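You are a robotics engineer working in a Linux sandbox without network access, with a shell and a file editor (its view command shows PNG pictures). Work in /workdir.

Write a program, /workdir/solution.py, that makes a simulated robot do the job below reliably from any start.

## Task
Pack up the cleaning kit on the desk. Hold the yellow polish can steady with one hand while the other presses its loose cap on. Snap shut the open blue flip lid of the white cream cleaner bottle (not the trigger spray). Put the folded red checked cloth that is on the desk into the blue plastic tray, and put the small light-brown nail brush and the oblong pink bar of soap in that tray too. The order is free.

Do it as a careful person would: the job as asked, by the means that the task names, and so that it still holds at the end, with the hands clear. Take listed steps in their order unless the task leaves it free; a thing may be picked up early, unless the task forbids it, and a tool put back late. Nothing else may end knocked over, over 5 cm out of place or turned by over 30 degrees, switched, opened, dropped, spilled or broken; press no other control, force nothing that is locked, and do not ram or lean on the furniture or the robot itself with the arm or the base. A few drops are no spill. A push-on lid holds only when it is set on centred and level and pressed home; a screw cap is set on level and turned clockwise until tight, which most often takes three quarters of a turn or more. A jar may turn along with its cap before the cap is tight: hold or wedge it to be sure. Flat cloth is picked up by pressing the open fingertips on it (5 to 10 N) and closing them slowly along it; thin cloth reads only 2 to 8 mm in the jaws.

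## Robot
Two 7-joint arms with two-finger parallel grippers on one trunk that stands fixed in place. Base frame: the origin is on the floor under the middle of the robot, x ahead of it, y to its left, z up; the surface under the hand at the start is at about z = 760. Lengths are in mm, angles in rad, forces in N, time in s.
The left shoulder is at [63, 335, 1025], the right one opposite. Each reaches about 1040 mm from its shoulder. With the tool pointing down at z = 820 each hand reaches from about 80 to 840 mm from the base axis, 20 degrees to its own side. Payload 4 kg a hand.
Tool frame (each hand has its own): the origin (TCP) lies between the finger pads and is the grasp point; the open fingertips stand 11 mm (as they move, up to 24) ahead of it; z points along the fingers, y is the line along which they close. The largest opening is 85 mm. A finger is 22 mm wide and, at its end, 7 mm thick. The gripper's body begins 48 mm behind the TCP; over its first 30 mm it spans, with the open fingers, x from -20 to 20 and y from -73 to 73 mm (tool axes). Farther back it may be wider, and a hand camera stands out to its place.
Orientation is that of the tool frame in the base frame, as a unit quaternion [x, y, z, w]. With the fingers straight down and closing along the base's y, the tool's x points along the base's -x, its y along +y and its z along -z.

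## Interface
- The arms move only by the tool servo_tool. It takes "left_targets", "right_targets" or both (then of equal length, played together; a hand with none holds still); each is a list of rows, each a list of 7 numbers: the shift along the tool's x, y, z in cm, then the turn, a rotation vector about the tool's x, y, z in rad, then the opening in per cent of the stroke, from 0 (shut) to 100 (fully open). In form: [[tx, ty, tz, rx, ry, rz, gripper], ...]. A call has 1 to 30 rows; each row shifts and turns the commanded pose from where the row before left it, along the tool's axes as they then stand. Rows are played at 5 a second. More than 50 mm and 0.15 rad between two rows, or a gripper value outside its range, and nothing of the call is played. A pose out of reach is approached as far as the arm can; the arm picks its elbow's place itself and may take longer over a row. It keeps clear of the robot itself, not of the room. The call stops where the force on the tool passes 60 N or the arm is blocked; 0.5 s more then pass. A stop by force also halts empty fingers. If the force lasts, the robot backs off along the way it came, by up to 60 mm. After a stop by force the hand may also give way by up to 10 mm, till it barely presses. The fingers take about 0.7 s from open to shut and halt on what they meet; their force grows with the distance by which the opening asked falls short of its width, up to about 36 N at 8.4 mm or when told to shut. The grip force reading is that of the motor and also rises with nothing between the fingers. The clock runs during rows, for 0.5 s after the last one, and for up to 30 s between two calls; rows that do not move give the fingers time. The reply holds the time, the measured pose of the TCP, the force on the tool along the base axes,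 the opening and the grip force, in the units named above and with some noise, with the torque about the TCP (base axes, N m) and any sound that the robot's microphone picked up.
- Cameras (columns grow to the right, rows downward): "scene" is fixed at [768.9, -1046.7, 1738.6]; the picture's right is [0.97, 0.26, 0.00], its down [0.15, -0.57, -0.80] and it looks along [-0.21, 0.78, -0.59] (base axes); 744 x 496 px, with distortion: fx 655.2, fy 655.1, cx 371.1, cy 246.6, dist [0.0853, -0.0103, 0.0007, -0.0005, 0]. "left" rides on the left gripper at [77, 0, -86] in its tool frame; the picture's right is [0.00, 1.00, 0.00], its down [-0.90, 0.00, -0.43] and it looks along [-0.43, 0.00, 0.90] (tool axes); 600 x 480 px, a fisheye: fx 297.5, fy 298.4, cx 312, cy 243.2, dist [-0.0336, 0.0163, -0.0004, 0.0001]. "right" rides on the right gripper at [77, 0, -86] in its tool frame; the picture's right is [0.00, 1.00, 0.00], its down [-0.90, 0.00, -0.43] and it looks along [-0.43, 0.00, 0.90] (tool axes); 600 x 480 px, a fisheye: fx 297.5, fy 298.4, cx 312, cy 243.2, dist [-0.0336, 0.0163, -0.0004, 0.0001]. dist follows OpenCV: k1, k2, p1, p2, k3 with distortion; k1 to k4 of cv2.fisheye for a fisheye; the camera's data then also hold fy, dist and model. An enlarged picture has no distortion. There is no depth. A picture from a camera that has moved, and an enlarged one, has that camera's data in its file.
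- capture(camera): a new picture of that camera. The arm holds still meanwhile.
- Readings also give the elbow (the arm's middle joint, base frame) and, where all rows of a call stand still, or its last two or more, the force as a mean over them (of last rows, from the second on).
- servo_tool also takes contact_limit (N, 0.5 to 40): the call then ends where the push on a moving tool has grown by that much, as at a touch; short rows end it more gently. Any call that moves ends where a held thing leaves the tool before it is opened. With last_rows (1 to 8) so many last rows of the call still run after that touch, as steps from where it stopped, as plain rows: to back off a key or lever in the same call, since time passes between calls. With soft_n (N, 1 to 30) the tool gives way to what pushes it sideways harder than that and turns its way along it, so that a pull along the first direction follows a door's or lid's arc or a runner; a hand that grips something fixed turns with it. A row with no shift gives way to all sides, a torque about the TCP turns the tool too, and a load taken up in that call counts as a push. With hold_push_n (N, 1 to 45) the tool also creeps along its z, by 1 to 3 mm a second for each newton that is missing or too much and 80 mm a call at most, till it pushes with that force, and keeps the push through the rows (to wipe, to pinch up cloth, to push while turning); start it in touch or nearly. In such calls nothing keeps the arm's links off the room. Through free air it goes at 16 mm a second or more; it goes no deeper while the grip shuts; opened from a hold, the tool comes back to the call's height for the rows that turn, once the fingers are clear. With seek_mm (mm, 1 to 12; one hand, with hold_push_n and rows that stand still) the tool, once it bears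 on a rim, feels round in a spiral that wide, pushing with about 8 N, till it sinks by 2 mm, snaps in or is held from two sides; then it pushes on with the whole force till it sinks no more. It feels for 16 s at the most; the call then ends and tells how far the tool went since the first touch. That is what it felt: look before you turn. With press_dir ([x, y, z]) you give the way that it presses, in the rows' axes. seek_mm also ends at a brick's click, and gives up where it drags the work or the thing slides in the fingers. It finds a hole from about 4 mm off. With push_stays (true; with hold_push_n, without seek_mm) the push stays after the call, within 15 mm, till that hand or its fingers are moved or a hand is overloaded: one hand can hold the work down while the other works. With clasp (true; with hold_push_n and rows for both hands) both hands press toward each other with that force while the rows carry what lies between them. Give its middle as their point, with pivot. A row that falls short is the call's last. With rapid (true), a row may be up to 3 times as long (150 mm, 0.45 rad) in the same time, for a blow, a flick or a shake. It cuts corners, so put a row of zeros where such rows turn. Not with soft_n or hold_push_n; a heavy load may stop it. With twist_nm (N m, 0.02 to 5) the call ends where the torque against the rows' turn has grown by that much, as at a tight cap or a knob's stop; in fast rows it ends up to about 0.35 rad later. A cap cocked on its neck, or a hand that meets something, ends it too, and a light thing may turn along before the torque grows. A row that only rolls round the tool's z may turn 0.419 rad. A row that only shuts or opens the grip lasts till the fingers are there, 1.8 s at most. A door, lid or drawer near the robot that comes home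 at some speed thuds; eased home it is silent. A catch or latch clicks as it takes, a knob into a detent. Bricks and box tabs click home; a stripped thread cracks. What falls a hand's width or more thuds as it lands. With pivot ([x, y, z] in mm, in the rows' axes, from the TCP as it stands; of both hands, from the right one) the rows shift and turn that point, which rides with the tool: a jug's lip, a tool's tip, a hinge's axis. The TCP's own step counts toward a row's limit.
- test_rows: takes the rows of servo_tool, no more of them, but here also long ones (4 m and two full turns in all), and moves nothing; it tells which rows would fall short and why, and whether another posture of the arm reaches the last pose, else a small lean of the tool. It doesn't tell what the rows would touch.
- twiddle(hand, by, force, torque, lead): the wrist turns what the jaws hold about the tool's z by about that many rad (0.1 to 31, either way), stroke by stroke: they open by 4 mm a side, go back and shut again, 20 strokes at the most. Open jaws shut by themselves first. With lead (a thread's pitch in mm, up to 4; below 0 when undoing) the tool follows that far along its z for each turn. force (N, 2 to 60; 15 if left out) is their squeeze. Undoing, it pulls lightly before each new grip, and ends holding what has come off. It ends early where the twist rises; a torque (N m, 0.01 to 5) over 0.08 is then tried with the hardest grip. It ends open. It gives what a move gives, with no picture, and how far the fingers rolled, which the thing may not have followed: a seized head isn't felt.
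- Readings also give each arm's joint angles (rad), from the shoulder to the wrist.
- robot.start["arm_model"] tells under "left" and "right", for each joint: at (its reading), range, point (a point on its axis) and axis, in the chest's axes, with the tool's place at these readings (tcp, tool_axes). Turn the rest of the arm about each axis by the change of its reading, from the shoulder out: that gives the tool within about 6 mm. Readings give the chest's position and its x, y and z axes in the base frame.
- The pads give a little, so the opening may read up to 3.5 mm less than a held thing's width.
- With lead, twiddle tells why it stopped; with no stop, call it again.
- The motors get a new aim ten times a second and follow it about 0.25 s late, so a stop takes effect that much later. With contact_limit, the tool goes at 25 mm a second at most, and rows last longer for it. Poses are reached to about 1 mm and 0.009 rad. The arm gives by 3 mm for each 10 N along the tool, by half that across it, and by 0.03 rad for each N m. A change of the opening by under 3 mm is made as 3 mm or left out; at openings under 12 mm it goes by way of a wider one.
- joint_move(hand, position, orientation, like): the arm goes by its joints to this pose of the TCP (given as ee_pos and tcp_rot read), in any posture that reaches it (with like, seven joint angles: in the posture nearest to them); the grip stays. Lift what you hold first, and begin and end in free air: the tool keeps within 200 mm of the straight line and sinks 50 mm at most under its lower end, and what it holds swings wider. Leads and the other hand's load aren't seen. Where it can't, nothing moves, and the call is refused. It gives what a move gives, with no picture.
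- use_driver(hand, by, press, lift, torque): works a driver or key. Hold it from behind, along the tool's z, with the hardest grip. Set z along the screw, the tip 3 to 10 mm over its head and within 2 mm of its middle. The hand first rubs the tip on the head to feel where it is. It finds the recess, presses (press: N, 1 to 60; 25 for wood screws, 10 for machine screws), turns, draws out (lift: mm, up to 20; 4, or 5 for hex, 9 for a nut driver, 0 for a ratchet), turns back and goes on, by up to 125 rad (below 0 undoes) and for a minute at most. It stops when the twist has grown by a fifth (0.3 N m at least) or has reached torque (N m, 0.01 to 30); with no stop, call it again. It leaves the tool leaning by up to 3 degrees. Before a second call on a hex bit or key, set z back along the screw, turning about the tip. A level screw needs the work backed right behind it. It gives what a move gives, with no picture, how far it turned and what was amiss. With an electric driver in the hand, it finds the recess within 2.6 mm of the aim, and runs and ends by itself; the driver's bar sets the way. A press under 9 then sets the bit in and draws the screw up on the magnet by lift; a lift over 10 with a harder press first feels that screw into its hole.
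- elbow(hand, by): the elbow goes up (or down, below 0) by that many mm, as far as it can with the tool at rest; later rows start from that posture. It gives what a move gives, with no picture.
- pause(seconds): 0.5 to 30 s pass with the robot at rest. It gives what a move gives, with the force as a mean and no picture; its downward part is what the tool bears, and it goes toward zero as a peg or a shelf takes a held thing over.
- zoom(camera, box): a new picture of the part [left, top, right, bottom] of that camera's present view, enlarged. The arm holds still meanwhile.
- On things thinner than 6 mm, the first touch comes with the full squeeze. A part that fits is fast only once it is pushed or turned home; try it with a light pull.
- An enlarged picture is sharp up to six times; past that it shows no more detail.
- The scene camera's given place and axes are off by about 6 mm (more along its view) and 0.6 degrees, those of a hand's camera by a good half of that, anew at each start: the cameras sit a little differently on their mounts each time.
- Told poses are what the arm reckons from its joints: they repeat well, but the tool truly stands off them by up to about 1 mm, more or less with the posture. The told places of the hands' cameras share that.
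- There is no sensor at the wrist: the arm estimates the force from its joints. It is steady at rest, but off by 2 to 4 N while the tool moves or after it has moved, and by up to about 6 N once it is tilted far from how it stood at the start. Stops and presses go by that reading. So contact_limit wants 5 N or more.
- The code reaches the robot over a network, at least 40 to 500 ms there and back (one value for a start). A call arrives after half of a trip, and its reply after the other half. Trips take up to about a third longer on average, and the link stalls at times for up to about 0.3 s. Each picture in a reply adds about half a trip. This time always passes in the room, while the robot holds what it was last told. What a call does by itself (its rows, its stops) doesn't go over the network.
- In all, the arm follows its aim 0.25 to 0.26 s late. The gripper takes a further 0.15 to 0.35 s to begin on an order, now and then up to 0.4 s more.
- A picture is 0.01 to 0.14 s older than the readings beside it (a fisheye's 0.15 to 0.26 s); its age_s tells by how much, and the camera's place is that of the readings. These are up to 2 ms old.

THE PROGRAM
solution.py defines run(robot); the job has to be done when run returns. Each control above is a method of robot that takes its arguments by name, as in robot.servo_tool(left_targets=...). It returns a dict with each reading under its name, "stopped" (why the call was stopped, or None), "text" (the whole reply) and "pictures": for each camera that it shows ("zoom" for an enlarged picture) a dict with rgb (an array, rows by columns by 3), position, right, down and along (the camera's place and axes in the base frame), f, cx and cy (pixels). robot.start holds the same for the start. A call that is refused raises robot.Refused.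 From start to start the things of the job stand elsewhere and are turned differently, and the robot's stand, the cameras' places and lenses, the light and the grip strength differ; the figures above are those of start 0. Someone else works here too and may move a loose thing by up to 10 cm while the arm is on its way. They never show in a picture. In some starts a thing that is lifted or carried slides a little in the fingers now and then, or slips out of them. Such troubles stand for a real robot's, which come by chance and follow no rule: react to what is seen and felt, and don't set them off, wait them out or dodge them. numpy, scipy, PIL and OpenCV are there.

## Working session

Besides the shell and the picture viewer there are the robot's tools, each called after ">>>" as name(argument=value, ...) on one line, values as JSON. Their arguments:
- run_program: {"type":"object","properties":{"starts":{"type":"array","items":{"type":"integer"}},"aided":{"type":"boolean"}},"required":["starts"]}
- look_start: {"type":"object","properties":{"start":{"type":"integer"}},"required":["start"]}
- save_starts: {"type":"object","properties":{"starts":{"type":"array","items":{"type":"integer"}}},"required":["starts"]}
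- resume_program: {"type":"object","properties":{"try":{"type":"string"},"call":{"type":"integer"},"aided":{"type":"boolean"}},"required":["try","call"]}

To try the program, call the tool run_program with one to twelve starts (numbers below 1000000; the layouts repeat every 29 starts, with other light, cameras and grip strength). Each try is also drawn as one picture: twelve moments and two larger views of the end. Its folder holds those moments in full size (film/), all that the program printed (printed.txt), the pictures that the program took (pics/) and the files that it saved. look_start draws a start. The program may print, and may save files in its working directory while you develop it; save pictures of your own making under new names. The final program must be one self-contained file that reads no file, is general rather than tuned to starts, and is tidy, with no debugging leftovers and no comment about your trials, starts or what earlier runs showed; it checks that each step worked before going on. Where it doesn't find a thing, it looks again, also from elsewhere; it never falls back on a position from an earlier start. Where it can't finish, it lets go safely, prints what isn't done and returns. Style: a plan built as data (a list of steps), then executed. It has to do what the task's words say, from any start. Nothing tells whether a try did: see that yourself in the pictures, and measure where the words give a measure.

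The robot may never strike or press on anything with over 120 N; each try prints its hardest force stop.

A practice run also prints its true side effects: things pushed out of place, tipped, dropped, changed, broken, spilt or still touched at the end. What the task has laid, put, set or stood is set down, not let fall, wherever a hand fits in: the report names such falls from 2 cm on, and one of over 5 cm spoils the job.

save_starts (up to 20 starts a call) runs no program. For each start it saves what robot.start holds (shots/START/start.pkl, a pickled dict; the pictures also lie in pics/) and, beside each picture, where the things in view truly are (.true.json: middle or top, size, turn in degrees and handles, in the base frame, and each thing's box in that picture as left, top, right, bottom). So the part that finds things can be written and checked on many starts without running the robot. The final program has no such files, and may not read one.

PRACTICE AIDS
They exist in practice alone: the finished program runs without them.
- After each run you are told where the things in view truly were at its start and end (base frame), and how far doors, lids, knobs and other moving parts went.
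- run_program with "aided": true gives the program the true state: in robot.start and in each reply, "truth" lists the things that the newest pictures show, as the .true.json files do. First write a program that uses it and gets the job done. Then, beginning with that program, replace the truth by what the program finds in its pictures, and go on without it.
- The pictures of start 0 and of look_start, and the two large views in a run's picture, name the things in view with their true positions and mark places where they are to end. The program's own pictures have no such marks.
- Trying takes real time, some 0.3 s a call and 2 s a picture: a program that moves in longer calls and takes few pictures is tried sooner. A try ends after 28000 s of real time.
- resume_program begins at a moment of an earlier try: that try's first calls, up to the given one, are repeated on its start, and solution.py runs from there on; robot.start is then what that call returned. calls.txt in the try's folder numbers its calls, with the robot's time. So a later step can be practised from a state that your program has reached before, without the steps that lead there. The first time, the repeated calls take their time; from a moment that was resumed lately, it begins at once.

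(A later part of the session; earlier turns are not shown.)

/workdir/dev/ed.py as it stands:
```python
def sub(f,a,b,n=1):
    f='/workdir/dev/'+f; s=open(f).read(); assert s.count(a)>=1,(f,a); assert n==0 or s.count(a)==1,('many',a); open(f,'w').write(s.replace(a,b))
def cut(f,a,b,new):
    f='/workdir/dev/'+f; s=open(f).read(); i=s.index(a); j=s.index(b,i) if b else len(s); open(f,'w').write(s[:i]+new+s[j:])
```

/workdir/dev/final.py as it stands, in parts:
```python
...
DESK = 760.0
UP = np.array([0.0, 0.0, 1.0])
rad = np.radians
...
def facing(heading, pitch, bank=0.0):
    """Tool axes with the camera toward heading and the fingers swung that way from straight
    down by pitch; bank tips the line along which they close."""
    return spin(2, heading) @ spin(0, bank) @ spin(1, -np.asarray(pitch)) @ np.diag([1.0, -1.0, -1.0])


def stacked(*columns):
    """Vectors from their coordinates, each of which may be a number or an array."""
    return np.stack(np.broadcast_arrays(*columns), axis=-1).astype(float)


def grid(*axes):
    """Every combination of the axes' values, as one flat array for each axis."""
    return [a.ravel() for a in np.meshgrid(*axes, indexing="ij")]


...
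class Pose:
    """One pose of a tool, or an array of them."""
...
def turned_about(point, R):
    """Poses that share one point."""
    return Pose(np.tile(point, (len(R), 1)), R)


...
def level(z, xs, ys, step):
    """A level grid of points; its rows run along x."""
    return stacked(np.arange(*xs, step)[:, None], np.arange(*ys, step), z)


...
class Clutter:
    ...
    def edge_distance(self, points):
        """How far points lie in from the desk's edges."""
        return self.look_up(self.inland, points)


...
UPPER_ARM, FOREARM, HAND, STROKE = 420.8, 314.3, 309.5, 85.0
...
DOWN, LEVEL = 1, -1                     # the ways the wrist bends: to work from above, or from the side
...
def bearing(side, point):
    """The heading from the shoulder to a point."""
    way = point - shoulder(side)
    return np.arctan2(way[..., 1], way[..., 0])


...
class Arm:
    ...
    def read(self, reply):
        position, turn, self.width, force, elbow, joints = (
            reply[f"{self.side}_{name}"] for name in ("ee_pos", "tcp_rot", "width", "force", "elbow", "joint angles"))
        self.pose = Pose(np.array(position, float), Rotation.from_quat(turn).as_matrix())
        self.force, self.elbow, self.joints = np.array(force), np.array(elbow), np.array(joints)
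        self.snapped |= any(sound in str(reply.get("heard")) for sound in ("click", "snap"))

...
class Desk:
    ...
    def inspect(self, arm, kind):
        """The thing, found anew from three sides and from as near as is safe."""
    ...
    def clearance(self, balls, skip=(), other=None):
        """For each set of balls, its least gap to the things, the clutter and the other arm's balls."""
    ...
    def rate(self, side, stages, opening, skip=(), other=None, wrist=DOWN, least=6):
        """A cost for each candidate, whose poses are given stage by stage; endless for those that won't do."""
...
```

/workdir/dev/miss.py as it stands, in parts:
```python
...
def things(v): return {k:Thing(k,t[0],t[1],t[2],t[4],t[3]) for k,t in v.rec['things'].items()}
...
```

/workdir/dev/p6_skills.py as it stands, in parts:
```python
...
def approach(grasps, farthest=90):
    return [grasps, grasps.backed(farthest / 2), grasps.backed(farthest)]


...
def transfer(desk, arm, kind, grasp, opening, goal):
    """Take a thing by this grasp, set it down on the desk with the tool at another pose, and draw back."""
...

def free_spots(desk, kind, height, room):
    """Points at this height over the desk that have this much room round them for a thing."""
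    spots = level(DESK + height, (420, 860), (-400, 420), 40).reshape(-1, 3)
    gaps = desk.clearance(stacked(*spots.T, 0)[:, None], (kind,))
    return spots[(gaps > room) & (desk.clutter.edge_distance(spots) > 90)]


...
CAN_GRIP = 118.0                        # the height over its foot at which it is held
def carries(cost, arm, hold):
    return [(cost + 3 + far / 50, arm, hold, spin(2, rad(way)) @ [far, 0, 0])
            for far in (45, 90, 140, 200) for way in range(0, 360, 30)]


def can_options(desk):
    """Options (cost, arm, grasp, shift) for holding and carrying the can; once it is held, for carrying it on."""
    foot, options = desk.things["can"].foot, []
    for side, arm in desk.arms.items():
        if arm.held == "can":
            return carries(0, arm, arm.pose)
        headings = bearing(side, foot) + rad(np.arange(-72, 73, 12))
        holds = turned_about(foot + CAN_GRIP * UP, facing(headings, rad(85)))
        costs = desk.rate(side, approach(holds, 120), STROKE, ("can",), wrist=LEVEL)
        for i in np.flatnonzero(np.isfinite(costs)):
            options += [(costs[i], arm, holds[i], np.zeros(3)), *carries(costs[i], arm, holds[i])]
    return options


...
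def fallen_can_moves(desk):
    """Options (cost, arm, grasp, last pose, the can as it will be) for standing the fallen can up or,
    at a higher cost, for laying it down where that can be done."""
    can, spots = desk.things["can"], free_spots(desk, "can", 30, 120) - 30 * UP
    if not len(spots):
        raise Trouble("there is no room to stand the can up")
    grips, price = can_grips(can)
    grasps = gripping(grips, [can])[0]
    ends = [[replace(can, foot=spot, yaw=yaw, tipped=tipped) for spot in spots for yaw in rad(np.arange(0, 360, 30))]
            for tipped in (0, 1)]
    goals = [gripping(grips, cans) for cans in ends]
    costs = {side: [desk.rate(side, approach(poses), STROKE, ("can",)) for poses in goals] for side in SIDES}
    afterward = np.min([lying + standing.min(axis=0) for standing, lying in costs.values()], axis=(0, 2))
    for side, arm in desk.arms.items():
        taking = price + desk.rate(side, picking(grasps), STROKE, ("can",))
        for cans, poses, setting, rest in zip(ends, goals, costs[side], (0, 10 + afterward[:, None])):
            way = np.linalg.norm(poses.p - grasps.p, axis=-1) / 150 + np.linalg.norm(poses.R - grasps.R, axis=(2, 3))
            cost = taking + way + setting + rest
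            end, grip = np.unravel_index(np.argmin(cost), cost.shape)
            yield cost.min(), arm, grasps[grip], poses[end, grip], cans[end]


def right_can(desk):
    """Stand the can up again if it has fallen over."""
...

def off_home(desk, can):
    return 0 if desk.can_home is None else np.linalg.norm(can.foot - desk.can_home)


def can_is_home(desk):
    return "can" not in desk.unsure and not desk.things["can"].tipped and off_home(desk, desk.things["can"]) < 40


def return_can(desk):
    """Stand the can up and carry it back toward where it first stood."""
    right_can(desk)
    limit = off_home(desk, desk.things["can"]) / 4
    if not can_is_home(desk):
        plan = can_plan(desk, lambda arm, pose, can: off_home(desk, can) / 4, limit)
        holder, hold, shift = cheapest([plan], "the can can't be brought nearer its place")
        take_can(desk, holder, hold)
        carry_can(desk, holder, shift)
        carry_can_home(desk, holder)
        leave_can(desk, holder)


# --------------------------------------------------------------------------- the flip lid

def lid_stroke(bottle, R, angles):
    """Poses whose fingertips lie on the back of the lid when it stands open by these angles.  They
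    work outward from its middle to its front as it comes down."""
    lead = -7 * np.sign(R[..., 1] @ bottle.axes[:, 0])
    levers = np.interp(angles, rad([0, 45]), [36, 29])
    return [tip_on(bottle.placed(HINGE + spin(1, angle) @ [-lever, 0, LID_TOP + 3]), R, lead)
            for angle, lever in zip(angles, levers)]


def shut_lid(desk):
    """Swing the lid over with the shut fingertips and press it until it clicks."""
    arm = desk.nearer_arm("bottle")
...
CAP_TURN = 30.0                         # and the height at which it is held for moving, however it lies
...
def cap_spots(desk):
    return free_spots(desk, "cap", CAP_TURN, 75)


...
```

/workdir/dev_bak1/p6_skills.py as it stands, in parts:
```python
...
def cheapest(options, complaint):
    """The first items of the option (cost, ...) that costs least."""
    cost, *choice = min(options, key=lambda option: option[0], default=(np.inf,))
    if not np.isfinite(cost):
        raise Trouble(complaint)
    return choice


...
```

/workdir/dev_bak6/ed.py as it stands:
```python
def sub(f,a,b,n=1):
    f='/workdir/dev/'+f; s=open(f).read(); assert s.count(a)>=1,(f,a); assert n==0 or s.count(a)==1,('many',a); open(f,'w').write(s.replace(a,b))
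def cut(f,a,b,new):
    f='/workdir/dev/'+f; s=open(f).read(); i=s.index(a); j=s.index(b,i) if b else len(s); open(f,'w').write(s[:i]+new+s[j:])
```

```bash
cd /workdir && cat dev/p3_arm.py dev/p4_clutter.py dev/p5_desk.py
```

```text
# --------------------------------------------------------------------------- the arms

SIDES = {"left": 1, "right": -1}
UPPER_ARM, FOREARM, HAND, STROKE = 420.8, 314.3, 309.5, 85.0
MOST_PUSH, GIVE = 45, 0.29              # the most that the arm holds by itself; the mm it gives for each N
DOWN, LEVEL = 1, -1                     # the ways the wrist bends: to work from above, or from the side


def shoulder(side):
    return np.array([61.0, SIDES[side] * 332.0, 1025.0])


def bearing(side, point):
    """The heading from the shoulder to a point."""
    way = point - shoulder(side)
    return np.arctan2(way[..., 1], way[..., 0])


def fingertip(opening):
    """How far the fingertips stand ahead of the TCP."""
    return 24 - 13 * (opening / STROKE) ** 2.6


def hand_balls(opening):
    """Balls (x, y, z, radius) that fill the gripper, its camera and the wrist, in the tool's axes."""
    tip, half = fingertip(opening), opening / 2
    finger = [(x, half + 4, tip - z, 5) for x in (-6, 6) for z in (5, 17, 30)]
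    finger += [(0, half + 10, tip - 41, 14), (0, 21 + 0.8 * half, tip - 60, 18), (0, 46 + 0.12 * opening, -80, 19),
               (0, 22, -69, 22), (0, 30, -98, 26)]
    paired = np.array(finger + [(57, 24, -154, 29)], float)
    single = [(82, 0, -98, 21), (52, 0, -104, 19), (-33, 0, -102, 27), (0, 0, -125, 42)]
    single += [(0, 0, -z, 50) for z in np.linspace(165, HAND, 5)]
    return np.vstack([paired, paired * [1, -1, 1, 1], single])


def posture(side, pose):
    """For tool poses: the elbow's place and the joint angles when the elbow stands up, and the wrist's
    distance from the shoulder."""
    way = pose.backed(HAND).p - shoulder(side)
    far = np.linalg.norm(way, axis=-1)
    span = np.clip(far, 200, UPPER_ARM + FOREARM - 0.01)
    heading = np.arctan2(way[..., 1], way[..., 0])
    rise = np.arccos((UPPER_ARM ** 2 + span ** 2 - FOREARM ** 2) / (2 * UPPER_ARM * span))
    lean = np.arccos(way[..., 2] / far) - rise
    bend = np.arccos((span ** 2 - UPPER_ARM ** 2 - FOREARM ** 2) / (2 * UPPER_ARM * FOREARM))
    elbow = shoulder(side) + UPPER_ARM * (spin(2, heading) @ spin(1, lean))[..., 2]
    m = np.swapaxes(spin(2, heading) @ spin(1, lean + bend), -1, -2) @ pose.R @ spin(2, math.pi)
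    way = np.where(m[..., 0, 2] < 0, -1, 1)
    twist, flex = np.arctan2(way * m[..., 1, 2], way * m[..., 0, 2]), way * np.arccos(np.clip(m[..., 2, 2], -1, 1))
    roll = np.arctan2(way * m[..., 2, 1], -way * m[..., 2, 0])
    sign = SIDES[side]
    return elbow, stacked(-sign * heading, lean, 0, bend, sign * twist, flex, sign * roll), far


def in_reach(joints, far, margin):
    return (far > 262 + 3 * margin) & (far < 731 - margin) & (np.abs(joints[..., 5:]) < [1.98, 2.85]).all(axis=-1)


def strain(side, pose, wrist):
    """How awkward poses are with the wrist bent this way; endless where they are out of reach."""
    _, joints, far = posture(side, pose)
    twist, flex, roll = np.moveaxis(joints[..., 4:], -1, 0)
    cost = (np.maximum(far - 690, 0) / 30 + (twist / 1.5) ** 2 + (roll / 2.2) ** 2
            + 5 * np.maximum(0.4 - wrist * flex, 0) + 4 * np.maximum(0.25 - joints[..., 1], 0))
    return np.where(in_reach(joints, far, 7) & (wrist * flex > 0.18) & (np.abs(twist) < 1.4), cost, np.inf)


def balls_round(centres, radii):
    return stacked(*np.moveaxis(centres, -1, 0), radii)


def arm_balls(side, pose, opening, load=None, elbow=None):
    """Balls that fill the whole arm and its load at these poses, in the base frame."""
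    balls = hand_balls(opening) if load is None else np.vstack([hand_balls(opening), load])
    elbow = (posture(side, pose)[0] if elbow is None else elbow)[..., None, :]
    wrist = pose.backed(HAND).p[..., None, :]
    shares = np.linspace(0, 0.84, 6)[:, None]
    links = [elbow + shares * (end - elbow) for end in (wrist, shoulder(side))]
    return balls_round(np.concatenate([pose.carry(balls[:, :3]), *links], axis=-2),
                       np.concatenate([balls[:, 3], np.full(2 * len(shares), 58.0)]))


class Arm:
    """One arm: its latest readings and its plain moves."""

    def __init__(self, robot, side):
        self.robot, self.side = robot, side
        self.asked = STROKE             # the opening it was last told
        self.held = None                # the kind of thing in its jaws
        self.load = None                # balls round that thing while it is carried, in the tool's axes
        self.source = None              # the pose at which that thing was taken
        self.tint = None                # of the desk in its camera
        self.mount = None               # how far that camera sits off its told place
        self.snapped = False            # whether something was heard to snap home
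        self.read(robot.start)

    def read(self, reply):
        position, turn, self.width, force, elbow, joints = (
            reply[f"{self.side}_{name}"] for name in ("ee_pos", "tcp_rot", "width", "force", "elbow", "joint angles"))
        self.pose = Pose(np.array(position, float), Rotation.from_quat(turn).as_matrix())
        self.force, self.elbow, self.joints = np.array(force), np.array(elbow), np.array(joints)
        self.snapped |= any(sound in str(reply.get("heard")) for sound in ("click", "snap"))

    def balls(self):
        return arm_balls(self.side, self.pose, min(self.width, STROKE), self.load, self.elbow)

    def play(self, rows, **options):
        """Play rows; returns why they were stopped, if they were."""
        for first in range(0, len(rows), 30):
            reply = self.robot.servo_tool(**{self.side + "_targets": rows[first:first + 30]}, **options)
            self.read(reply)
            if reply["stopped"]:
                return reply["stopped"]
        return None

    def row(self, shift=(0, 0, 0), turn=(0, 0, 0)):
        return [*(float(mm) / 10 for mm in shift), *map(float, turn), float(np.clip(100 * self.asked / STROKE, 0, 100))]

    def follow(self, poses, step, **options):
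        """Go straight from pose to pose, by this many mm a row; returns why it was stopped, if it was."""
        rows, last = [], self.pose
        for pose in poses:
            far, angle = last.gap(pose)
            if far < 0.1 and angle < 0.001:
                continue
            count = math.ceil(max(far / step, angle / min(0.12, step / 150)))
            way, turn = last.toward(pose, count + 1), last.turn_to(pose) / count
            rows += [self.row((way.p[i + 1] - way.p[i]) @ way.R[i], turn) for i in range(count)]
            last = pose
        return self.play(rows, **options)

    def move(self, *poses, step=35, **options):
        """Go through free air."""
        stopped = self.follow(poses, step, **options)
        if not stopped and self.pose.gap(poses[-1])[0] > 4:
            stopped = self.follow(poses[-1:], 10, **options)
        if stopped:
            raise Trouble(f"the {self.side} hand was stopped: {stopped}")
        far, angle = self.pose.gap(poses[-1])
        if far > 8 or angle > 0.08:
            raise Trouble(f"the {self.side} hand fell short by {far:.0f} mm")

    def creep(self, pose):
        """Go slowly to a pose close to things, ready to stop at a touch."""
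        self.move(pose, step=5, contact_limit=14)

    def sink(self, depth, force, step=2.0):
        """Go down until the push has grown by this force; tells whether it did."""
        return bool(self.follow([self.pose.raised(-depth)], step, contact_limit=force))

    def grip(self, opening):
        if self.asked != min(opening, STROKE):
            self.asked = min(opening, STROKE)
            self.play([self.row()] * 2)

    def swing(self, pose, tries=3):
        """Go by the joints into the elbow-up posture at a pose."""
        try:
            self.read(self.robot.joint_move(hand=self.side, position=pose.p.tolist(),
                                            orientation=Rotation.from_matrix(pose.R).as_quat().tolist(),
                                            like=posture(self.side, pose)[1].tolist()))
        except self.robot.Refused:
            if tries == 1:
                raise
            self.swing(pose, tries - 1)


class Clutter:
    """Whatever else stands on the desk, and the wall: what is left when every line of sight that
    ends on the bare desk is carved out of the room."""
    STEP, XS, YS, HEIGHT = 10, (200, 1250), (-800, 700), 300

    def __init__(self, views, things):
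        bare, strange = [], []
        for view in views:
            known = np.zeros(view.light.shape, np.uint8)
            for thing in things:
                length, width, height = thing.size
                hull = [ring(length + 16, width + 16, thing.corner, z) for z in (0, height + 10)]
                pixels = view.project(thing.placed(np.vstack(hull))).astype(np.int32)
                cv2.fillConvexPoly(known, cv2.convexHull(pixels), 1)
            bare.append(view.colour(desk_brown) * view.open)
            strange.append((view.open - bare[-1]) * (1 - known))

        def shown(maps, height):
            spots = level(DESK + height, self.XS, self.YS, self.STEP)
            return np.array([view.sample(image, spots) > 0.6 for view, image in zip(views, maps)])

        top = ndimage.binary_opening(shown(bare, 0).sum(axis=0) >= 2, iterations=2)
        labels = ndimage.label(top)[0]
        top = labels == np.argmax(np.bincount(labels[top]))
        desk = np.zeros(top.shape, np.uint8)
        cv2.fillConvexPoly(desk, cv2.convexHull(np.argwhere(top)[:, ::-1].astype(np.int32)), 1)
        self.inland = ndimage.distance_transform_edt(desk, self.STEP)
        standing = ndimage.binary_opening((self.inland > 20) & (shown(strange, 8).sum(axis=0) >= 2), np.ones((2, 2)))
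        solid = np.zeros(top.shape + (45,), bool)
        for layer in range(self.HEIGHT // self.STEP):
            standing &= ~shown(bare, self.STEP * layer + 8).any(axis=0)
            solid[..., layer] = standing
        solid[np.flatnonzero(desk.any(axis=1))[-1] + 1:] = True
        self.field = ndimage.distance_transform_edt(~solid, self.STEP) - self.STEP / 2

    def look_up(self, table, points):
        cells = (points - [self.XS[0], self.YS[0], DESK + self.STEP / 2]) / self.STEP
        return ndimage.map_coordinates(table, np.moveaxis(cells, -1, 0)[:table.ndim], order=1, mode="nearest")

    def distance(self, points):
        return self.look_up(self.field, points)

    def edge_distance(self, points):
        """How far points lie in from the desk's edges."""
        return self.look_up(self.inland, points)


# --------------------------------------------------------------------------- what is known, and getting about

ALOFT = DESK + 370                      # high enough over everything for a hand to swing freely


def station(x, y, heading, pitch):
    return Pose(np.array([x, y, ALOFT]), facing(rad(heading), rad(pitch)))


RESTS = {DOWN: {"left": station(540, 480, -5, 14), "right": station(540, -480, 5, 14)},
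         LEVEL: {"left": station(700, 380, 4, 88), "right": station(700, -380, -4, 88)}}
LOOKOUTS = [("right", station(440, -340, 5, 36)), ("left", station(440, 120, -5, 36)),
            ("left", station(640, 300, 0, 28)), ("right", station(640, -140, 5, 28))]
MORE_LOOKOUTS = [("right", station(400, -200, 20, 8)), ("left", station(400, 260, -20, 8)),
                 ("right", station(730, -300, 10, 32)), ("left", station(730, 90, -15, 36))]
KINDS = ("can", "cap", "bottle", "tray", "cloth", "soap", "brush")
# Balls (x, y, z, radius) round a thing that hangs in the fingers, in its own axes.
FILLINGS = {"soap": [(x, y, 15, 19) for x in (-26, 0, 26) for y in (-12, 12)],
            "brush": [(x, 0, 18, 23) for x in (-30, -10, 10, 30)],
            "cap": [(0, 0, 26, 37)], "can": [(0, 0, z, 31) for z in (31, 65, 100, 135, 168)],
            "cloth": [(0, 0, -20, 55), (-50, 0, -55, 55), (50, 0, -55, 55)]}
# How much lower it may hang once it has slid or swung.
SAGS = {"soap": 28, "brush": 72, "cap": 25, "can": 25, "cloth": 20}


def filling(thing, grasp):
    """The balls round a thing, in the axes of the tool that takes it."""
    balls = np.array(FILLINGS[thing.kind], float)
    return np.column_stack([(thing.shaped(balls[:, :3]) - grasp.p) @ grasp.R, balls[:, 3]])


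def ways_out(side, pose):
    """Poses round and above one, turned as it is or squarely away from the shoulder."""
    ahead, across, rise, square = grid([60, 0, -80, -160], [-110, 0, 110], [0, 25, 65, 130, 200, 280], [False, True])
    points = pose.p + np.column_stack([ahead, across, rise]) @ spin(2, bearing(side, pose.p)).T
    squared = facing(bearing(side, points), max(pose.attitude()[1], rad(25)))
    return Pose(points, np.where(square[:, None, None], squared, pose.R))


class Desk:
    """The arms, the things as last seen, and the ways between them."""

    def __init__(self, robot):
        self.robot = robot
        self.arms = {side: Arm(robot, side) for side in SIDES}
        self.things = {}
        self.unsure = set(KINDS)        # the things whose places call for a fresh look
        self.handled = set()            # the things that have been lifted, and so may have fallen over
        self.clutter = None
        self.fastened = set()           # the things whose lid or cap has snapped home
        self.can_home = None            # where the can stood before it was first shifted

    def other(self, arm):
        return next(each for each in self.arms.values() if each is not arm)

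    # ---- seeing

    def look(self, arm):
        picture = self.robot.capture(camera=arm.side)["pictures"][arm.side]
        if arm.mount is None:
            view = View(picture)
            arm.tint, arm.mount = view.tint, mount_error(view, arm.pose)
        return View(picture, arm.tint, np.vstack([each.balls() for each in self.arms.values()]), arm.pose.R @ arm.mount)

    def note(self, kind, views, near=None):
        """Find a thing in the views and keep its place; returns it, or None.  It takes more than one
        view to tell which way up a thing has fallen."""
        others = [each for each in self.things.values() if each.kind != kind]
        thing = find(kind, views, others, near, fallen=kind in self.handled and len(views) > 1,
                     capped=kind == "can" and "can" in self.fastened)
        if thing:
            self.things[kind] = thing
            self.unsure.discard(kind)
        return thing

    def sight(self, kind, views):
        """The thing, found anew round where it was."""
        thing = self.note(kind, views, self.things[kind])
        if not thing:
            raise Trouble(f"the {kind} is not where it was")
        return thing

    def confirm(self, arm, kind, tolerance):
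        """Make sure by one look that a thing is still where several views showed it."""
        before = self.things[kind]
        if np.linalg.norm(self.sight(kind, [self.look(arm)]).foot - before.foot) > tolerance:
            raise Moved(f"the {kind} is not quite where it was")
        self.things[kind] = before

    def tour(self, lookouts):
        views = []
        for side, pose in lookouts:
            self.travel(self.arms[side], pose)
            views.append(self.look(self.arms[side]))
        return views

    def inspect(self, arm, kind):
        """The thing, found anew from three sides and from as near as is safe."""
        thing = self.things[kind]
        top = thing.foot + thing.size[2] * UP
        pitch, turn, depth = grid(rad([12, 27, 42]), rad([0, -30, 30]), [100, 150, 200, 260, 330])
        R = facing(bearing(arm.side, top) + turn, pitch)
        views = []
        for across in (115, 0, -115):
            poses = Pose(top + R @ [-55, across, 0], R).backed(depth[:, None])
            cost = self.rate(arm.side, [poses], STROKE, other=self.other(arm).balls(), least=25)
            cost += depth / 50 + pitch + np.abs(turn)
            pose, = cheapest(zip(cost, poses), f"the {kind} can't be seen from near")
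            views += self.tour([(arm.side, pose)])
        return self.sight(kind, views)

    def survey(self, wanted):
        """Look over the whole desk and take stock, from further places where a wanted thing stays hidden."""
        views = self.tour(LOOKOUTS)
        settled = ("can", "cap") if "can" in self.fastened else ()
        for kind in KINDS:
            if kind in wanted or kind not in settled:
                self.note(kind, views, self.things.get(kind))
        missing = [kind for kind in wanted if kind in self.unsure]
        more = self.tour(MORE_LOOKOUTS) if missing else []
        for kind in missing:
            if not self.note(kind, views + more):
                self.note(kind, more)
        self.clutter = self.clutter or Clutter(views, self.things.values())

    def locate(self, kinds):
        if self.unsure.intersection(kinds):
            for arm in self.arms.values():
                self.park(arm)
            self.survey(kinds)
        for kind in self.unsure.intersection(kinds):
            raise Trouble(f"the {kind} is nowhere to be seen")
        for kind in self.handled.intersection(kinds):
            arm = self.nearer_arm(kind)
            self.park(self.other(arm))
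            self.inspect(arm, kind)

    # ---- judging poses

    def clearance(self, balls, skip=(), other=None):
        """For each set of balls, its least gap to the things, the clutter and the other arm's balls."""
        centres, radii = balls[..., :3], balls[..., 3]
        gaps = [distance(thing, centres) for kind, thing in self.things.items() if kind not in skip]
        gaps.append(radii + 20 + 10 * (centres[..., 2] - radii - DESK))   # fingertips may all but touch the desk
        if self.clutter:
            gaps.append(self.clutter.distance(centres))
        if other is not None:
            apart = cdist(centres.reshape(-1, 3), other[:, :3]) - other[:, 3]
            gaps.append(apart.min(axis=1).reshape(radii.shape) - 8)
        return (np.min(gaps, axis=0) - radii).min(axis=-1)

    def rate(self, side, stages, opening, skip=(), other=None, wrist=DOWN, least=6):
        """A cost for each candidate, whose poses are given stage by stage; endless for those that won't do."""
        cost = np.max([strain(side, poses, wrist) for poses in stages], axis=0)
        fit = np.isfinite(cost)
        if fit.any():
            gap = np.min([self.clearance(arm_balls(side, each[fit], opening), skip, other) for each in stages], axis=0)
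            cost[fit] += np.where(gap < least, np.inf, (np.maximum(28 - gap, 0) / 12) ** 2)
        return cost

    # ---- getting about

    def route(self, arm, goal):
        """A short clear way to a pose, as a list of corners: one near its start, one near its end, and the end."""
        other = self.other(arm).balls()

        def gaps_at(poses):
            """The gap of the arm with its load and, along a last axis, that of the load once it has sagged."""
            gaps = self.clearance(arm_balls(arm.side, poses, min(arm.width, STROKE), arm.load), other=other)
            if arm.load is None:
                return stacked(gaps)
            sagged, radii = poses.raised(-SAGS[arm.held]).carry(arm.load[:, :3]), arm.load[:, 3]
            sagged[..., 2] = np.maximum(sagged[..., 2], DESK + radii)
            return stacked(gaps, self.clearance(balls_round(sagged, radii)))

        def length(start, end):
            far, angle = start.gap(end)
            return np.maximum(far, 250 * angle)

        def fall_risk(points):
            return (arm.load is not None) * ((points[..., 2] - DESK) / 120) ** 2

        def toll(start, end, count):
            poses = start.toward(end, count)
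            _, joints, far = posture(arm.side, poses)
            gaps = gaps_at(poses)
            smooth = np.abs(np.diff(joints, axis=0)).max(axis=-1) < 0.6
            sound = smooth & (in_reach(joints, far, 0) & (gaps > least).all(axis=-1))[1:]
            risk = np.maximum(3.5 - gaps.min(axis=-1) / 10, 0) ** 2 + fall_risk(poses.p)
            return np.where(sound.all(axis=0), length(start, end) * (1 + risk.mean(axis=0)), np.inf)

        least = np.minimum(gaps_at(arm.pose[None]), gaps_at(goal[None])).clip(max=10) - 2
        outs, ins = ways_out(arm.side, arm.pose), ways_out(arm.side, goal)
        i, j = grid(np.arange(len(outs.p)), np.arange(len(ins.p)))
        ends = toll(arm.pose[None], outs, 14)[i] + toll(goal[None], ins, 14)[j]
        bound = ends + length(outs[i], ins[j]) * (1 + fall_risk((outs.p[i] + ins.p[j]) / 2))
        order = np.argsort(bound)[:np.isfinite(bound).sum()]
        best, lowest = None, np.inf
        for batch in np.array_split(order, len(order) // 30 + 1):
            if not len(batch) or bound[batch[0]] > 0.85 * lowest:
                break
            cost = ends[batch] + toll(outs[i[batch]], ins[j[batch]], 32)
            if cost.min() < lowest:
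                best, lowest = batch[np.argmin(cost)], cost.min()
        if best is None:
            raise Trouble(f"there is no clear way for the {arm.side} hand")
        return outs[i[best]], ins[j[best]], goal

    def travel(self, arm, goal):
        """Take a hand to a pose; the wrist changes its bend high up at the hand's resting place."""
        now, then = (DOWN if posture(arm.side, pose)[1][5] > 0 else LEVEL for pose in (arm.pose, goal))
        if now != then:
            self.travel(arm, RESTS[now][arm.side])
            arm.swing(RESTS[then][arm.side])
        if max(arm.pose.gap(goal)[0], 100 * arm.pose.gap(goal)[1]) > 2:
            arm.move(*self.route(arm, goal), step=35 if arm.load is None else 25)
        if goal.p[2] >= ALOFT and np.abs(arm.joints - posture(arm.side, goal)[1]).max() > 0.4:
            arm.swing(goal)

    def park(self, arm):
        self.travel(arm, RESTS[DOWN][arm.side])

    def nearer_arm(self, kind):
        return min(self.arms.values(), key=lambda arm: np.linalg.norm(self.things[kind].foot - shoulder(arm.side)))

    def close_in(self, arm, kind, grasp, distances):
        """Go up to a grasp along the fingers, looking from each distance; returns the grasp as it came to be."""
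        self.travel(arm, grasp.backed(distances[0]))
        for back in (*distances[1:], 0):
            before, view = self.things[kind], self.look(arm)
            after = self.sight(kind, [view])
            if kind == "can" and not after.tipped:
                after.foot[:2] = yellow_edge(view, (before.foot + after.foot) / 2 + BAND[1] * UP, begins=False)[:2]
            turn = wrapped(after.yaw - before.yaw, math.pi) if kind in ("soap", "brush") or after.tipped else 0.0
            grasp = Pose(after.foot + spin(2, turn) @ (grasp.p - before.foot), spin(2, turn) @ grasp.R)
            gap = self.clearance(arm_balls(arm.side, grasp[None], arm.asked), (kind,), self.other(arm).balls())[0]
            if np.linalg.norm(after.foot - before.foot) > 20 or abs(turn) > 0.3 or gap < 1:
                raise Moved(f"the {kind} is not quite where it was")
            arm.creep(grasp.backed(back))
        return grasp
```

```bash
cd /workdir && cat dev/p1_base.py; cat dev/knock.py dev/k1.py dev/cl.sh dev/build.sh
```

```text
"""Pack up the cleaning kit: shut the flip lid, fill the tray and cap the polish can.

Things are found by laying their outlines over colour maps of the pictures.  Hand poses are
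picked from many candidates by reach and by clearance, and every step is checked by touch,
sound or sight before the next begins.  Lengths are in mm, angles in rad, forces in N.
"""
import itertools
import math
from dataclasses import dataclass, replace
from functools import partial

import cv2
import numpy as np
from scipy import ndimage
from scipy.spatial.distance import cdist
from scipy.spatial.transform import Rotation

DESK = 760.0
UP = np.array([0.0, 0.0, 1.0])
rad = np.radians


class Trouble(Exception):
    """A step did not go as it should; it is begun again from a fresh look."""


class Moved(Trouble):
    """A thing was not where the step expected it, but its new place has been seen."""


def cost_of(option):
    """An option is a tuple of a cost and whatever is to be chosen; an endless cost rules it out."""
    return option[0]


def cheapest(options, complaint):
    """The choice that costs least."""
    cost, *choice = min(options, key=cost_of, default=(np.inf,))
    if not np.isfinite(cost):
        raise Trouble(complaint)
    return choice


# --------------------------------------------------------------------------- geometry

def unit(v):
    return v / np.linalg.norm(v, axis=-1, keepdims=True)


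def spin(axis, angle):
    """Rotation matrices about a coordinate axis (0, 1 or 2), one for each angle."""
    angle = np.asarray(angle, float)
    i, j = (axis + 1) % 3, (axis + 2) % 3
    m = np.zeros(angle.shape + (3, 3))
    m[..., axis, axis] = 1
    m[..., i, i] = m[..., j, j] = np.cos(angle)
    m[..., j, i], m[..., i, j] = np.sin(angle), -np.sin(angle)
    return m


def facing(heading, pitch, bank=0.0):
    """Tool axes with the camera toward heading and the fingers swung that way from straight
    down by pitch; bank tips the line along which they close."""
    return spin(2, heading) @ spin(0, bank) @ spin(1, -np.asarray(pitch)) @ np.diag([1.0, -1.0, -1.0])


def stacked(*columns):
    """Vectors from their coordinates, each of which may be a number or an array."""
    return np.stack(np.broadcast_arrays(*columns), axis=-1).astype(float)


def grid(*axes):
    """Every combination of the axes' values, as one flat array for each axis."""
    return [a.ravel() for a in np.meshgrid(*axes, indexing="ij")]


def wrapped(angle, period=2 * math.pi):
    return (angle + period / 2) % period - period / 2


@dataclass
class Pose:
    """One pose of a tool, or an array of them."""
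    p: np.ndarray
    R: np.ndarray

    def __getitem__(self, index):
        return Pose(self.p[index], self.R[index])

    def shifted(self, by):
        return Pose(self.p + by, self.R)

    def raised(self, mm):
        return self.shifted(mm * UP)

    def backed(self, mm):
        return self.shifted(-mm * self.R[..., 2])

    def carry(self, points):
        """Points given in the tool's axes, in the base frame."""
        return self.p[..., None, :] + points @ np.swapaxes(self.R, -1, -2)

    def attitude(self):
        """The heading and the pitch, as facing takes them."""
        return math.atan2(self.R[0, 1], -self.R[1, 1]), math.atan2(self.R[2, 0], -self.R[2, 2])

    def turn_to(self, other):
        """The rotation vector that leads to another pose, in this one's axes."""
        return Rotation.from_matrix(np.swapaxes(self.R, -1, -2) @ other.R).as_rotvec()

    def gap(self, other):
        """The distance and the angle to another pose."""
        return np.linalg.norm(other.p - self.p, axis=-1), np.linalg.norm(self.turn_to(other), axis=-1)

    def toward(self, other, count):
        """This many poses, evenly spaced from this one to another, along a new first axis."""
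        turns = np.linspace(0, self.turn_to(other), count)
        turns = Rotation.from_rotvec(turns.reshape(-1, 3)).as_matrix().reshape(turns.shape + (3,))
        return Pose(np.linspace(self.p, other.p, count), self.R @ turns)


def turned_about(point, R):
    """Poses that share one point."""
    return Pose(np.tile(point, (len(R), 1)), R)


# --------------------------------------------------------------------------- the things

SIZES = {"tray": (303, 255, 60), "cloth": (190, 190, 30), "soap": (87, 57, 30), "brush": (95, 36, 34),
         "can": (57, 57, 195), "capped can": (57, 57, 216), "cap": (57, 57, 52), "bottle": (46, 80, 205)}
CORNERS = {"tray": 24, "cloth": 10, "soap": 23, "brush": 10, "can": 28.5, "cap": 28.5, "bottle": 18}
TRAY_FLOOR = np.array([128.0, 104.0])   # half sizes of its flat inside
BAND = (146.0, 160.0)                   # heights between which the can is yellow all round
CAP_SEAT = 164.0                        # height of the seated cap's rim over the can's foot
HINGE = np.array([20.0, 0.0, 207.0])    # of the flip lid, in the bottle's axes
LID_TOP = 8.0                           # the lid's outer face stands this far off the hinge
TIPS = (np.eye(3), spin(0, rad(90)), spin(0, rad(180)), spin(1, rad(76)))   # upright, on its side, back or end


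@dataclass
class Thing:
    kind: str
    foot: np.ndarray                    # middle of its underside
    yaw: float = 0.0                    # of its length; of the bottle, toward the hinge
    lid: float = 0.0                    # how far the bottle's lid stands open
    tipped: int = 0                     # which of the TIPS it has come to rest in
    extent: tuple = None                # the cloth's size as it lies
    capped: bool = False                # whether the can has its cap on

    @property
    def upright_size(self):
        return self.extent or SIZES["capped can" if self.capped else self.kind]

    @property
    def size(self):
        return np.abs(TIPS[self.tipped]) @ self.upright_size

    @property
    def corner(self):
        return 8 if self.tipped % 2 else CORNERS[self.kind]

    @property
    def middle(self):
        return self.foot + self.size[2] / 2 * UP

    @property
    def axes(self):
        return spin(2, self.yaw)

    def local(self, points):
        return (points - self.foot) @ self.axes

    def placed(self, points):
        return self.foot + points @ self.axes.T

    def shaped(self, points):
        """Points of the upright thing, where they are as it lies."""
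        if not self.tipped:
            return self.placed(points)
        return self.middle + (points - self.upright_size[2] / 2 * UP) @ (self.axes @ TIPS[self.tipped]).T


def ring(length, width, corner, z):
    """Points round a level rectangle with rounded corners."""
    a = rad(np.arange(4.5, 360, 9))
    way = np.column_stack([np.cos(a), np.sin(a)])
    xy = np.sign(way) * (np.array([length, width]) / 2 - corner) + corner * way
    return stacked(*xy.T, z)


def body(kind, *levels):
    """Points of a convex solid: the kind's ground plan, drawn in by some mm at each height."""
    length, width, _ = SIZES[kind]
    return np.vstack([ring(length - 2 * d, width - 2 * d, max(CORNERS[kind] - d, 1), z) for z, d in levels])


def disc(radius, low, high):
    return np.vstack([ring(2 * radius, 2 * radius, radius, z) for z in (low, high)])


SHAPES = {"tray": body("tray", (60, 0), (54, 0), (0, 22)),
          "hollow": body("tray", (60, 28), (5, 32)),
          "soap": body("soap", (0, 10), (5, 2.5), (15, 0), (25, 2.5), (30, 10)),
          "brush": body("brush", (14, 0), (30, 0), (34, 3)),
          "flank": np.array([(x, y, z) for x, y in ((-47, 10), (-39, 18), (39, 18), (47, 10)) for z in (16, 33)]),
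          "bristles": body("brush", (0, 3), (14, 4)),
          "cap": body("cap", (0, 1), (49, 1.5), (52, 4)),
          "label": disc(28, 5, BAND[0]), "band": disc(28, *BAND),
          "base": disc(28, 0, 3), "hem": disc(28, 3, 19), "waist": disc(28, 19, BAND[0]),
          "dome": body("can", (BAND[1], 0.5), (172, 3.5), (184, 13), (195, 21)),
          "can": body("can", (0, 0), (165, 0), (195, 20)),
          "bottle": body("bottle", (0, 0), (165, 0), (190, 12)),
          "shoulder": body("bottle", (135, 0), (160, 1), (186, 10)),
          "neck": disc(19.3, 190, 205),
          "lid": disc(19.3, -2, LID_TOP) - [20, 0, 0]}
# A part is all in its thing's colour, partly so, white or grey, holds other things, or mirrors them.
PLAIN, MIXED, PALE, ROOMY, SHINY = (1, 0, 0, 0), (0, 1, 0, 0), (0, 0, 1, 0), (0, 0, 0, 1), (0, 0, 0, 0)
PAINT = {("tray", 0): (("tray", PLAIN), ("hollow", ROOMY)),
         ("can", 0): (("label", MIXED), ("band", PLAIN), ("dome", PALE)),
         ("can", 1): (("base", SHINY), ("hem", PLAIN), ("waist", MIXED), ("band", PLAIN), ("dome", PALE)),
         ("brush", 1): (("brush", ROOMY), ("bristles", PALE), ("flank", PLAIN)),
         ("brush", 2): (("brush", PLAIN), ("bristles", MIXED)),
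         ("brush", 3): (("bristles", ROOMY), ("brush", PLAIN))}


def coloured_parts(thing):
    """The convex parts that show the thing's colour, in the order in which they cover each other."""
    if thing.kind == "bottle":
        lid = HINGE + SHAPES["lid"] @ spin(1, thing.lid).T
        parts = [(SHAPES["shoulder"], PALE), (SHAPES["neck"], PLAIN), (lid, PLAIN)]
    else:
        parts = [(SHAPES[name], paint) for name, paint in PAINT.get((thing.kind, thing.tipped), [(thing.kind, PLAIN)])]
    if thing.capped:
        parts[-1] = SHAPES["cap"] + CAP_SEAT * UP, PLAIN
    return [(thing.shaped(points), paint) for points, paint in parts]


def plan_distance(local, half, corner):
    """Signed distance from a rectangle with rounded corners."""
    d = np.abs(local[..., :2]) - (np.asarray(half) - corner)
    return np.linalg.norm(np.maximum(d, 0), axis=-1) + np.minimum(d.max(axis=-1), 0) - corner


def column_distance(beside, above):
    """Signed distance from an upright column, given those from its side and from its top."""
    return np.hypot(np.maximum(beside, 0), np.maximum(above, 0)) + np.minimum(np.maximum(beside, above), 0)


def distance(thing, points):
    """Signed distance of points from a thing."""
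    local = thing.local(points)
    z = local[..., 2]
    length, width, height = thing.size
    beside = plan_distance(local, (length / 2, width / 2), thing.corner)
    if thing.kind == "tray":
        inside = plan_distance(local, TRAY_FLOOR, 12) - np.clip(z, 0, height) / 6
        return column_distance(np.maximum(beside, -inside), z - height)
    if thing.kind == "bottle":
        lid = column_distance(plan_distance(local - [15, 0, 0], (36, 22), 15), z - 250)
        return np.minimum(column_distance(beside, z - 195), lid)
    if thing.kind == "can" and not (thing.tipped or thing.capped):
        return np.minimum(column_distance(beside, z - 175), column_distance(beside + 13, z - height))
    return column_distance(beside, z - height)

# ---- DEV: push the can over in the course of a carry
import random
_KNOCK = dict(left=1, capped=random.random() < .4)
_cc = carry_can
def carry_can(desk, arm, shift):
    if _KNOCK["left"] and _KNOCK["capped"] == ("can" in desk.fastened) and (shift.any() or not _KNOCK["capped"]):
        _KNOCK["left"] = 0
        if desk.can_home is None: desk.can_home = desk.things["can"].foot
        _cc(desk, arm, shift * random.uniform(.15, .8))
        p = arm.pose
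        arm.grip(STROKE); arm.move(p.backed(62), step=15); arm.grip(0)
        arm.follow([p.backed(5)], 20); arm.follow([p.backed(40)], 15); arm.play([arm.row()] * 8)
        raise Trouble(f"knocked over, capped={_KNOCK['capped']}")
    _cc(desk, arm, shift)

# ---- DEV: push the can over in the course of a carry
import random
_KNOCK = dict(left=1, capped=random.random() < .4)
_cc = carry_can
def carry_can(desk, arm, shift):
    if _KNOCK["left"] and _KNOCK["capped"] == ("can" in desk.fastened) and (shift.any() or not _KNOCK["capped"]):
        _KNOCK["left"] = 0
        if desk.can_home is None: desk.can_home = desk.things["can"].foot
        _cc(desk, arm, shift * random.uniform(.15, .8))
        p = arm.pose
        arm.grip(STROKE); arm.move(p.backed(62), step=15); arm.grip(0)
        arm.follow([p.backed(5)], 20); arm.follow([p.backed(40)], 15); arm.play([arm.row()] * 8)
        raise Trouble(f"knocked over, capped={_KNOCK['capped']}")
    _cc(desk, arm, shift)
_KNOCK["capped"] = False
PLAN = [PLAN[0]] + PLAN[5:]
#!/bin/bash
# short log: only what concerns the can
grep -E "^==|TROUBLE|see#.* can|JUMP|NEAR|STOP|HEARD|\[can |Error|w5[5-8]\." $1/log.txt | sed -E 's/ J\[[^]]*\]//; s/furniture polish //' | cut -c1-150
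#!/bin/bash
cd /workdir
cat dev/p1_base.py dev/p2_vision.py dev/p4_clutter.py dev/p3_arm.py dev/p5_desk.py dev/p6_skills.py > dev/final.py
if [ "$1" = "final" ]; then cp dev/final.py solution.py; else cat dev/final.py dev/debug.py $1 > solution.py; fi
python3 -c "import ast;ast.parse(open('solution.py').read())" && wc -l dev/final.py
```

```bash
cd /workdir && cat > /tmp/e.py <<'EOF'
exec(open('/workdir/dev/ed.py').read())
F='/workdir/dev/p6_skills.py'
sub(F,'''def free_spots(desk, kind, height, room):
    """Points at this height over the desk that have this much room round them for a thing."""
    spots = level(DESK + height, (420, 860), (-400, 420), 40).reshape(-1, 3)
    gaps = desk.clearance(stacked(*spots.T, 0)[:, None], (kind,))
    return spots[(gaps > room) & (desk.clutter.edge_distance(spots) > 90)]
''','''def with_space(desk, kind, spots, room):
    """Those of the spots on the desk that have this much room round them for a thing."""
    return spots[desk.clearance(stacked(*(spots + 30 * UP).T, 0)[:, None], (kind,)) > room]


def free_spots(desk, kind, room):
    spots = level(DESK, (420, 860), (-400, 420), 40).reshape(-1, 3)
    return with_space(desk, kind, spots[desk.clutter.edge_distance(spots) > 90], room)
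''')
sub(F,'''    return free_spots(desk, "cap", CAP_TURN, 75)
''','''    return free_spots(desk, "cap", 75) + CAP_TURN * UP
''')
sub(F,'''free_spots(desk, "can", 30, 120) - 30 * UP
''','''free_spots(desk, "can", 120)
''')
sub(F,'''def can_options(desk):
    """Options (cost, arm, grasp, shift) for holding and carrying the can; once it is held, for carrying it on."""
    foot, options = desk.things["can"].foot, []
    for side, arm in desk.arms.items():
        if arm.held == "can":
            return carries(0, arm, arm.pose)
        headings = bearing(side, foot) + rad(np.arange(-72, 73, 12))
        holds = turned_about(foot + CAN_GRIP * UP, facing(headings, rad(85)))
        costs = desk.rate(side, approach(holds, 120), STROKE, ("can",), wrist=LEVEL)
''','''def side_holds(desk, side, feet):
    """Grasps from the side on a can that stands on any of these spots, and their costs."""
    index, turn = grid(np.arange(len(feet)), rad(np.arange(-72, 73, 12)))
    holds = Pose(feet[index] + CAN_GRIP * UP, facing(bearing(side, feet[index]) + turn, rad(85)))
    return holds, desk.rate(side, approach(holds, 120), STROKE, ("can",), wrist=LEVEL)


def can_options(desk):
    """Options (cost, arm, grasp, shift) for holding and carrying the can; once it is held, for carrying it on."""
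    options = []
    for side, arm in desk.arms.items():
        if arm.held == "can":
            return carries(0, arm, arm.pose)
        holds, costs = side_holds(desk, side, desk.things["can"].foot[None])
''')
s=open(F).read()
a=s.index('def off_home(desk, can):'); b=s.index('# --------------------------------------------------------------------------- the flip lid')
s=s[:a]+'''def can_is_home(desk):
    if "can" in desk.unsure or desk.things["can"].tipped:
        return False
    return desk.can_home is None or np.linalg.norm(desk.things["can"].foot - desk.can_home) < 40


def homeward_moves(desk):
    """Options (cost, arm, grasp, last pose) for standing the can in its place, or as near it as that arm gets."""
    foot, home = desk.things["can"].foot, desk.can_home
    near = with_space(desk, "can", home + stacked(*grid([-18, 0, 18], [-18, 0, 18]), 0), 34)
    spots = np.vstack([foot, near, free_spots(desk, "can", 60)])
    for side, arm in desk.arms.items():
        (holds, taking), (goals, setting) = (side_holds(desk, side, feet) for feet in (foot[None], spots))
        off = np.linalg.norm((goals.p - home)[:, :2], axis=1)
        setting += np.where(off < np.linalg.norm(foot - home) - 15, off / 4, np.inf)
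        yield taking.min() + setting.min(), arm, holds[np.argmin(taking)], goals[np.argmin(setting)]


def return_can(desk):
    """Stand the can up and lift it back to where it first stood."""
    right_can(desk)
    if not can_is_home(desk):
        can = desk.things["can"]
        arm, hold, goal = cheapest(homeward_moves(desk), "the can can't be brought nearer its place")
        transfer(desk, arm, "can", hold, 0, goal)
        desk.things["can"] = replace(can, foot=goal.p - CAN_GRIP * UP)
        desk.inspect(arm, "can")


'''+s[b:]
open(F,'w').write(s)
EOF
python3 /tmp/e.py && grep -n "off_home\|free_spots\|with_space" dev/p*.py && ls runs | tail -12 && cat dev/debug.py
```

```text
Traceback (most recent call last):
  File "/tmp/e.py", line 3, in <module>
    sub(F,'''def free_spots(desk, kind, height, room):
    ~~~^^^^^^^^^^^^^^^^^^^^^^^^^^^^^^^^^^^^^^^^^^^^^^^
  File "<string>", line 2, in sub
FileNotFoundError: [Errno 2] No such file or directory: '/workdir/dev//workdir/dev/p6_skills.py'
```

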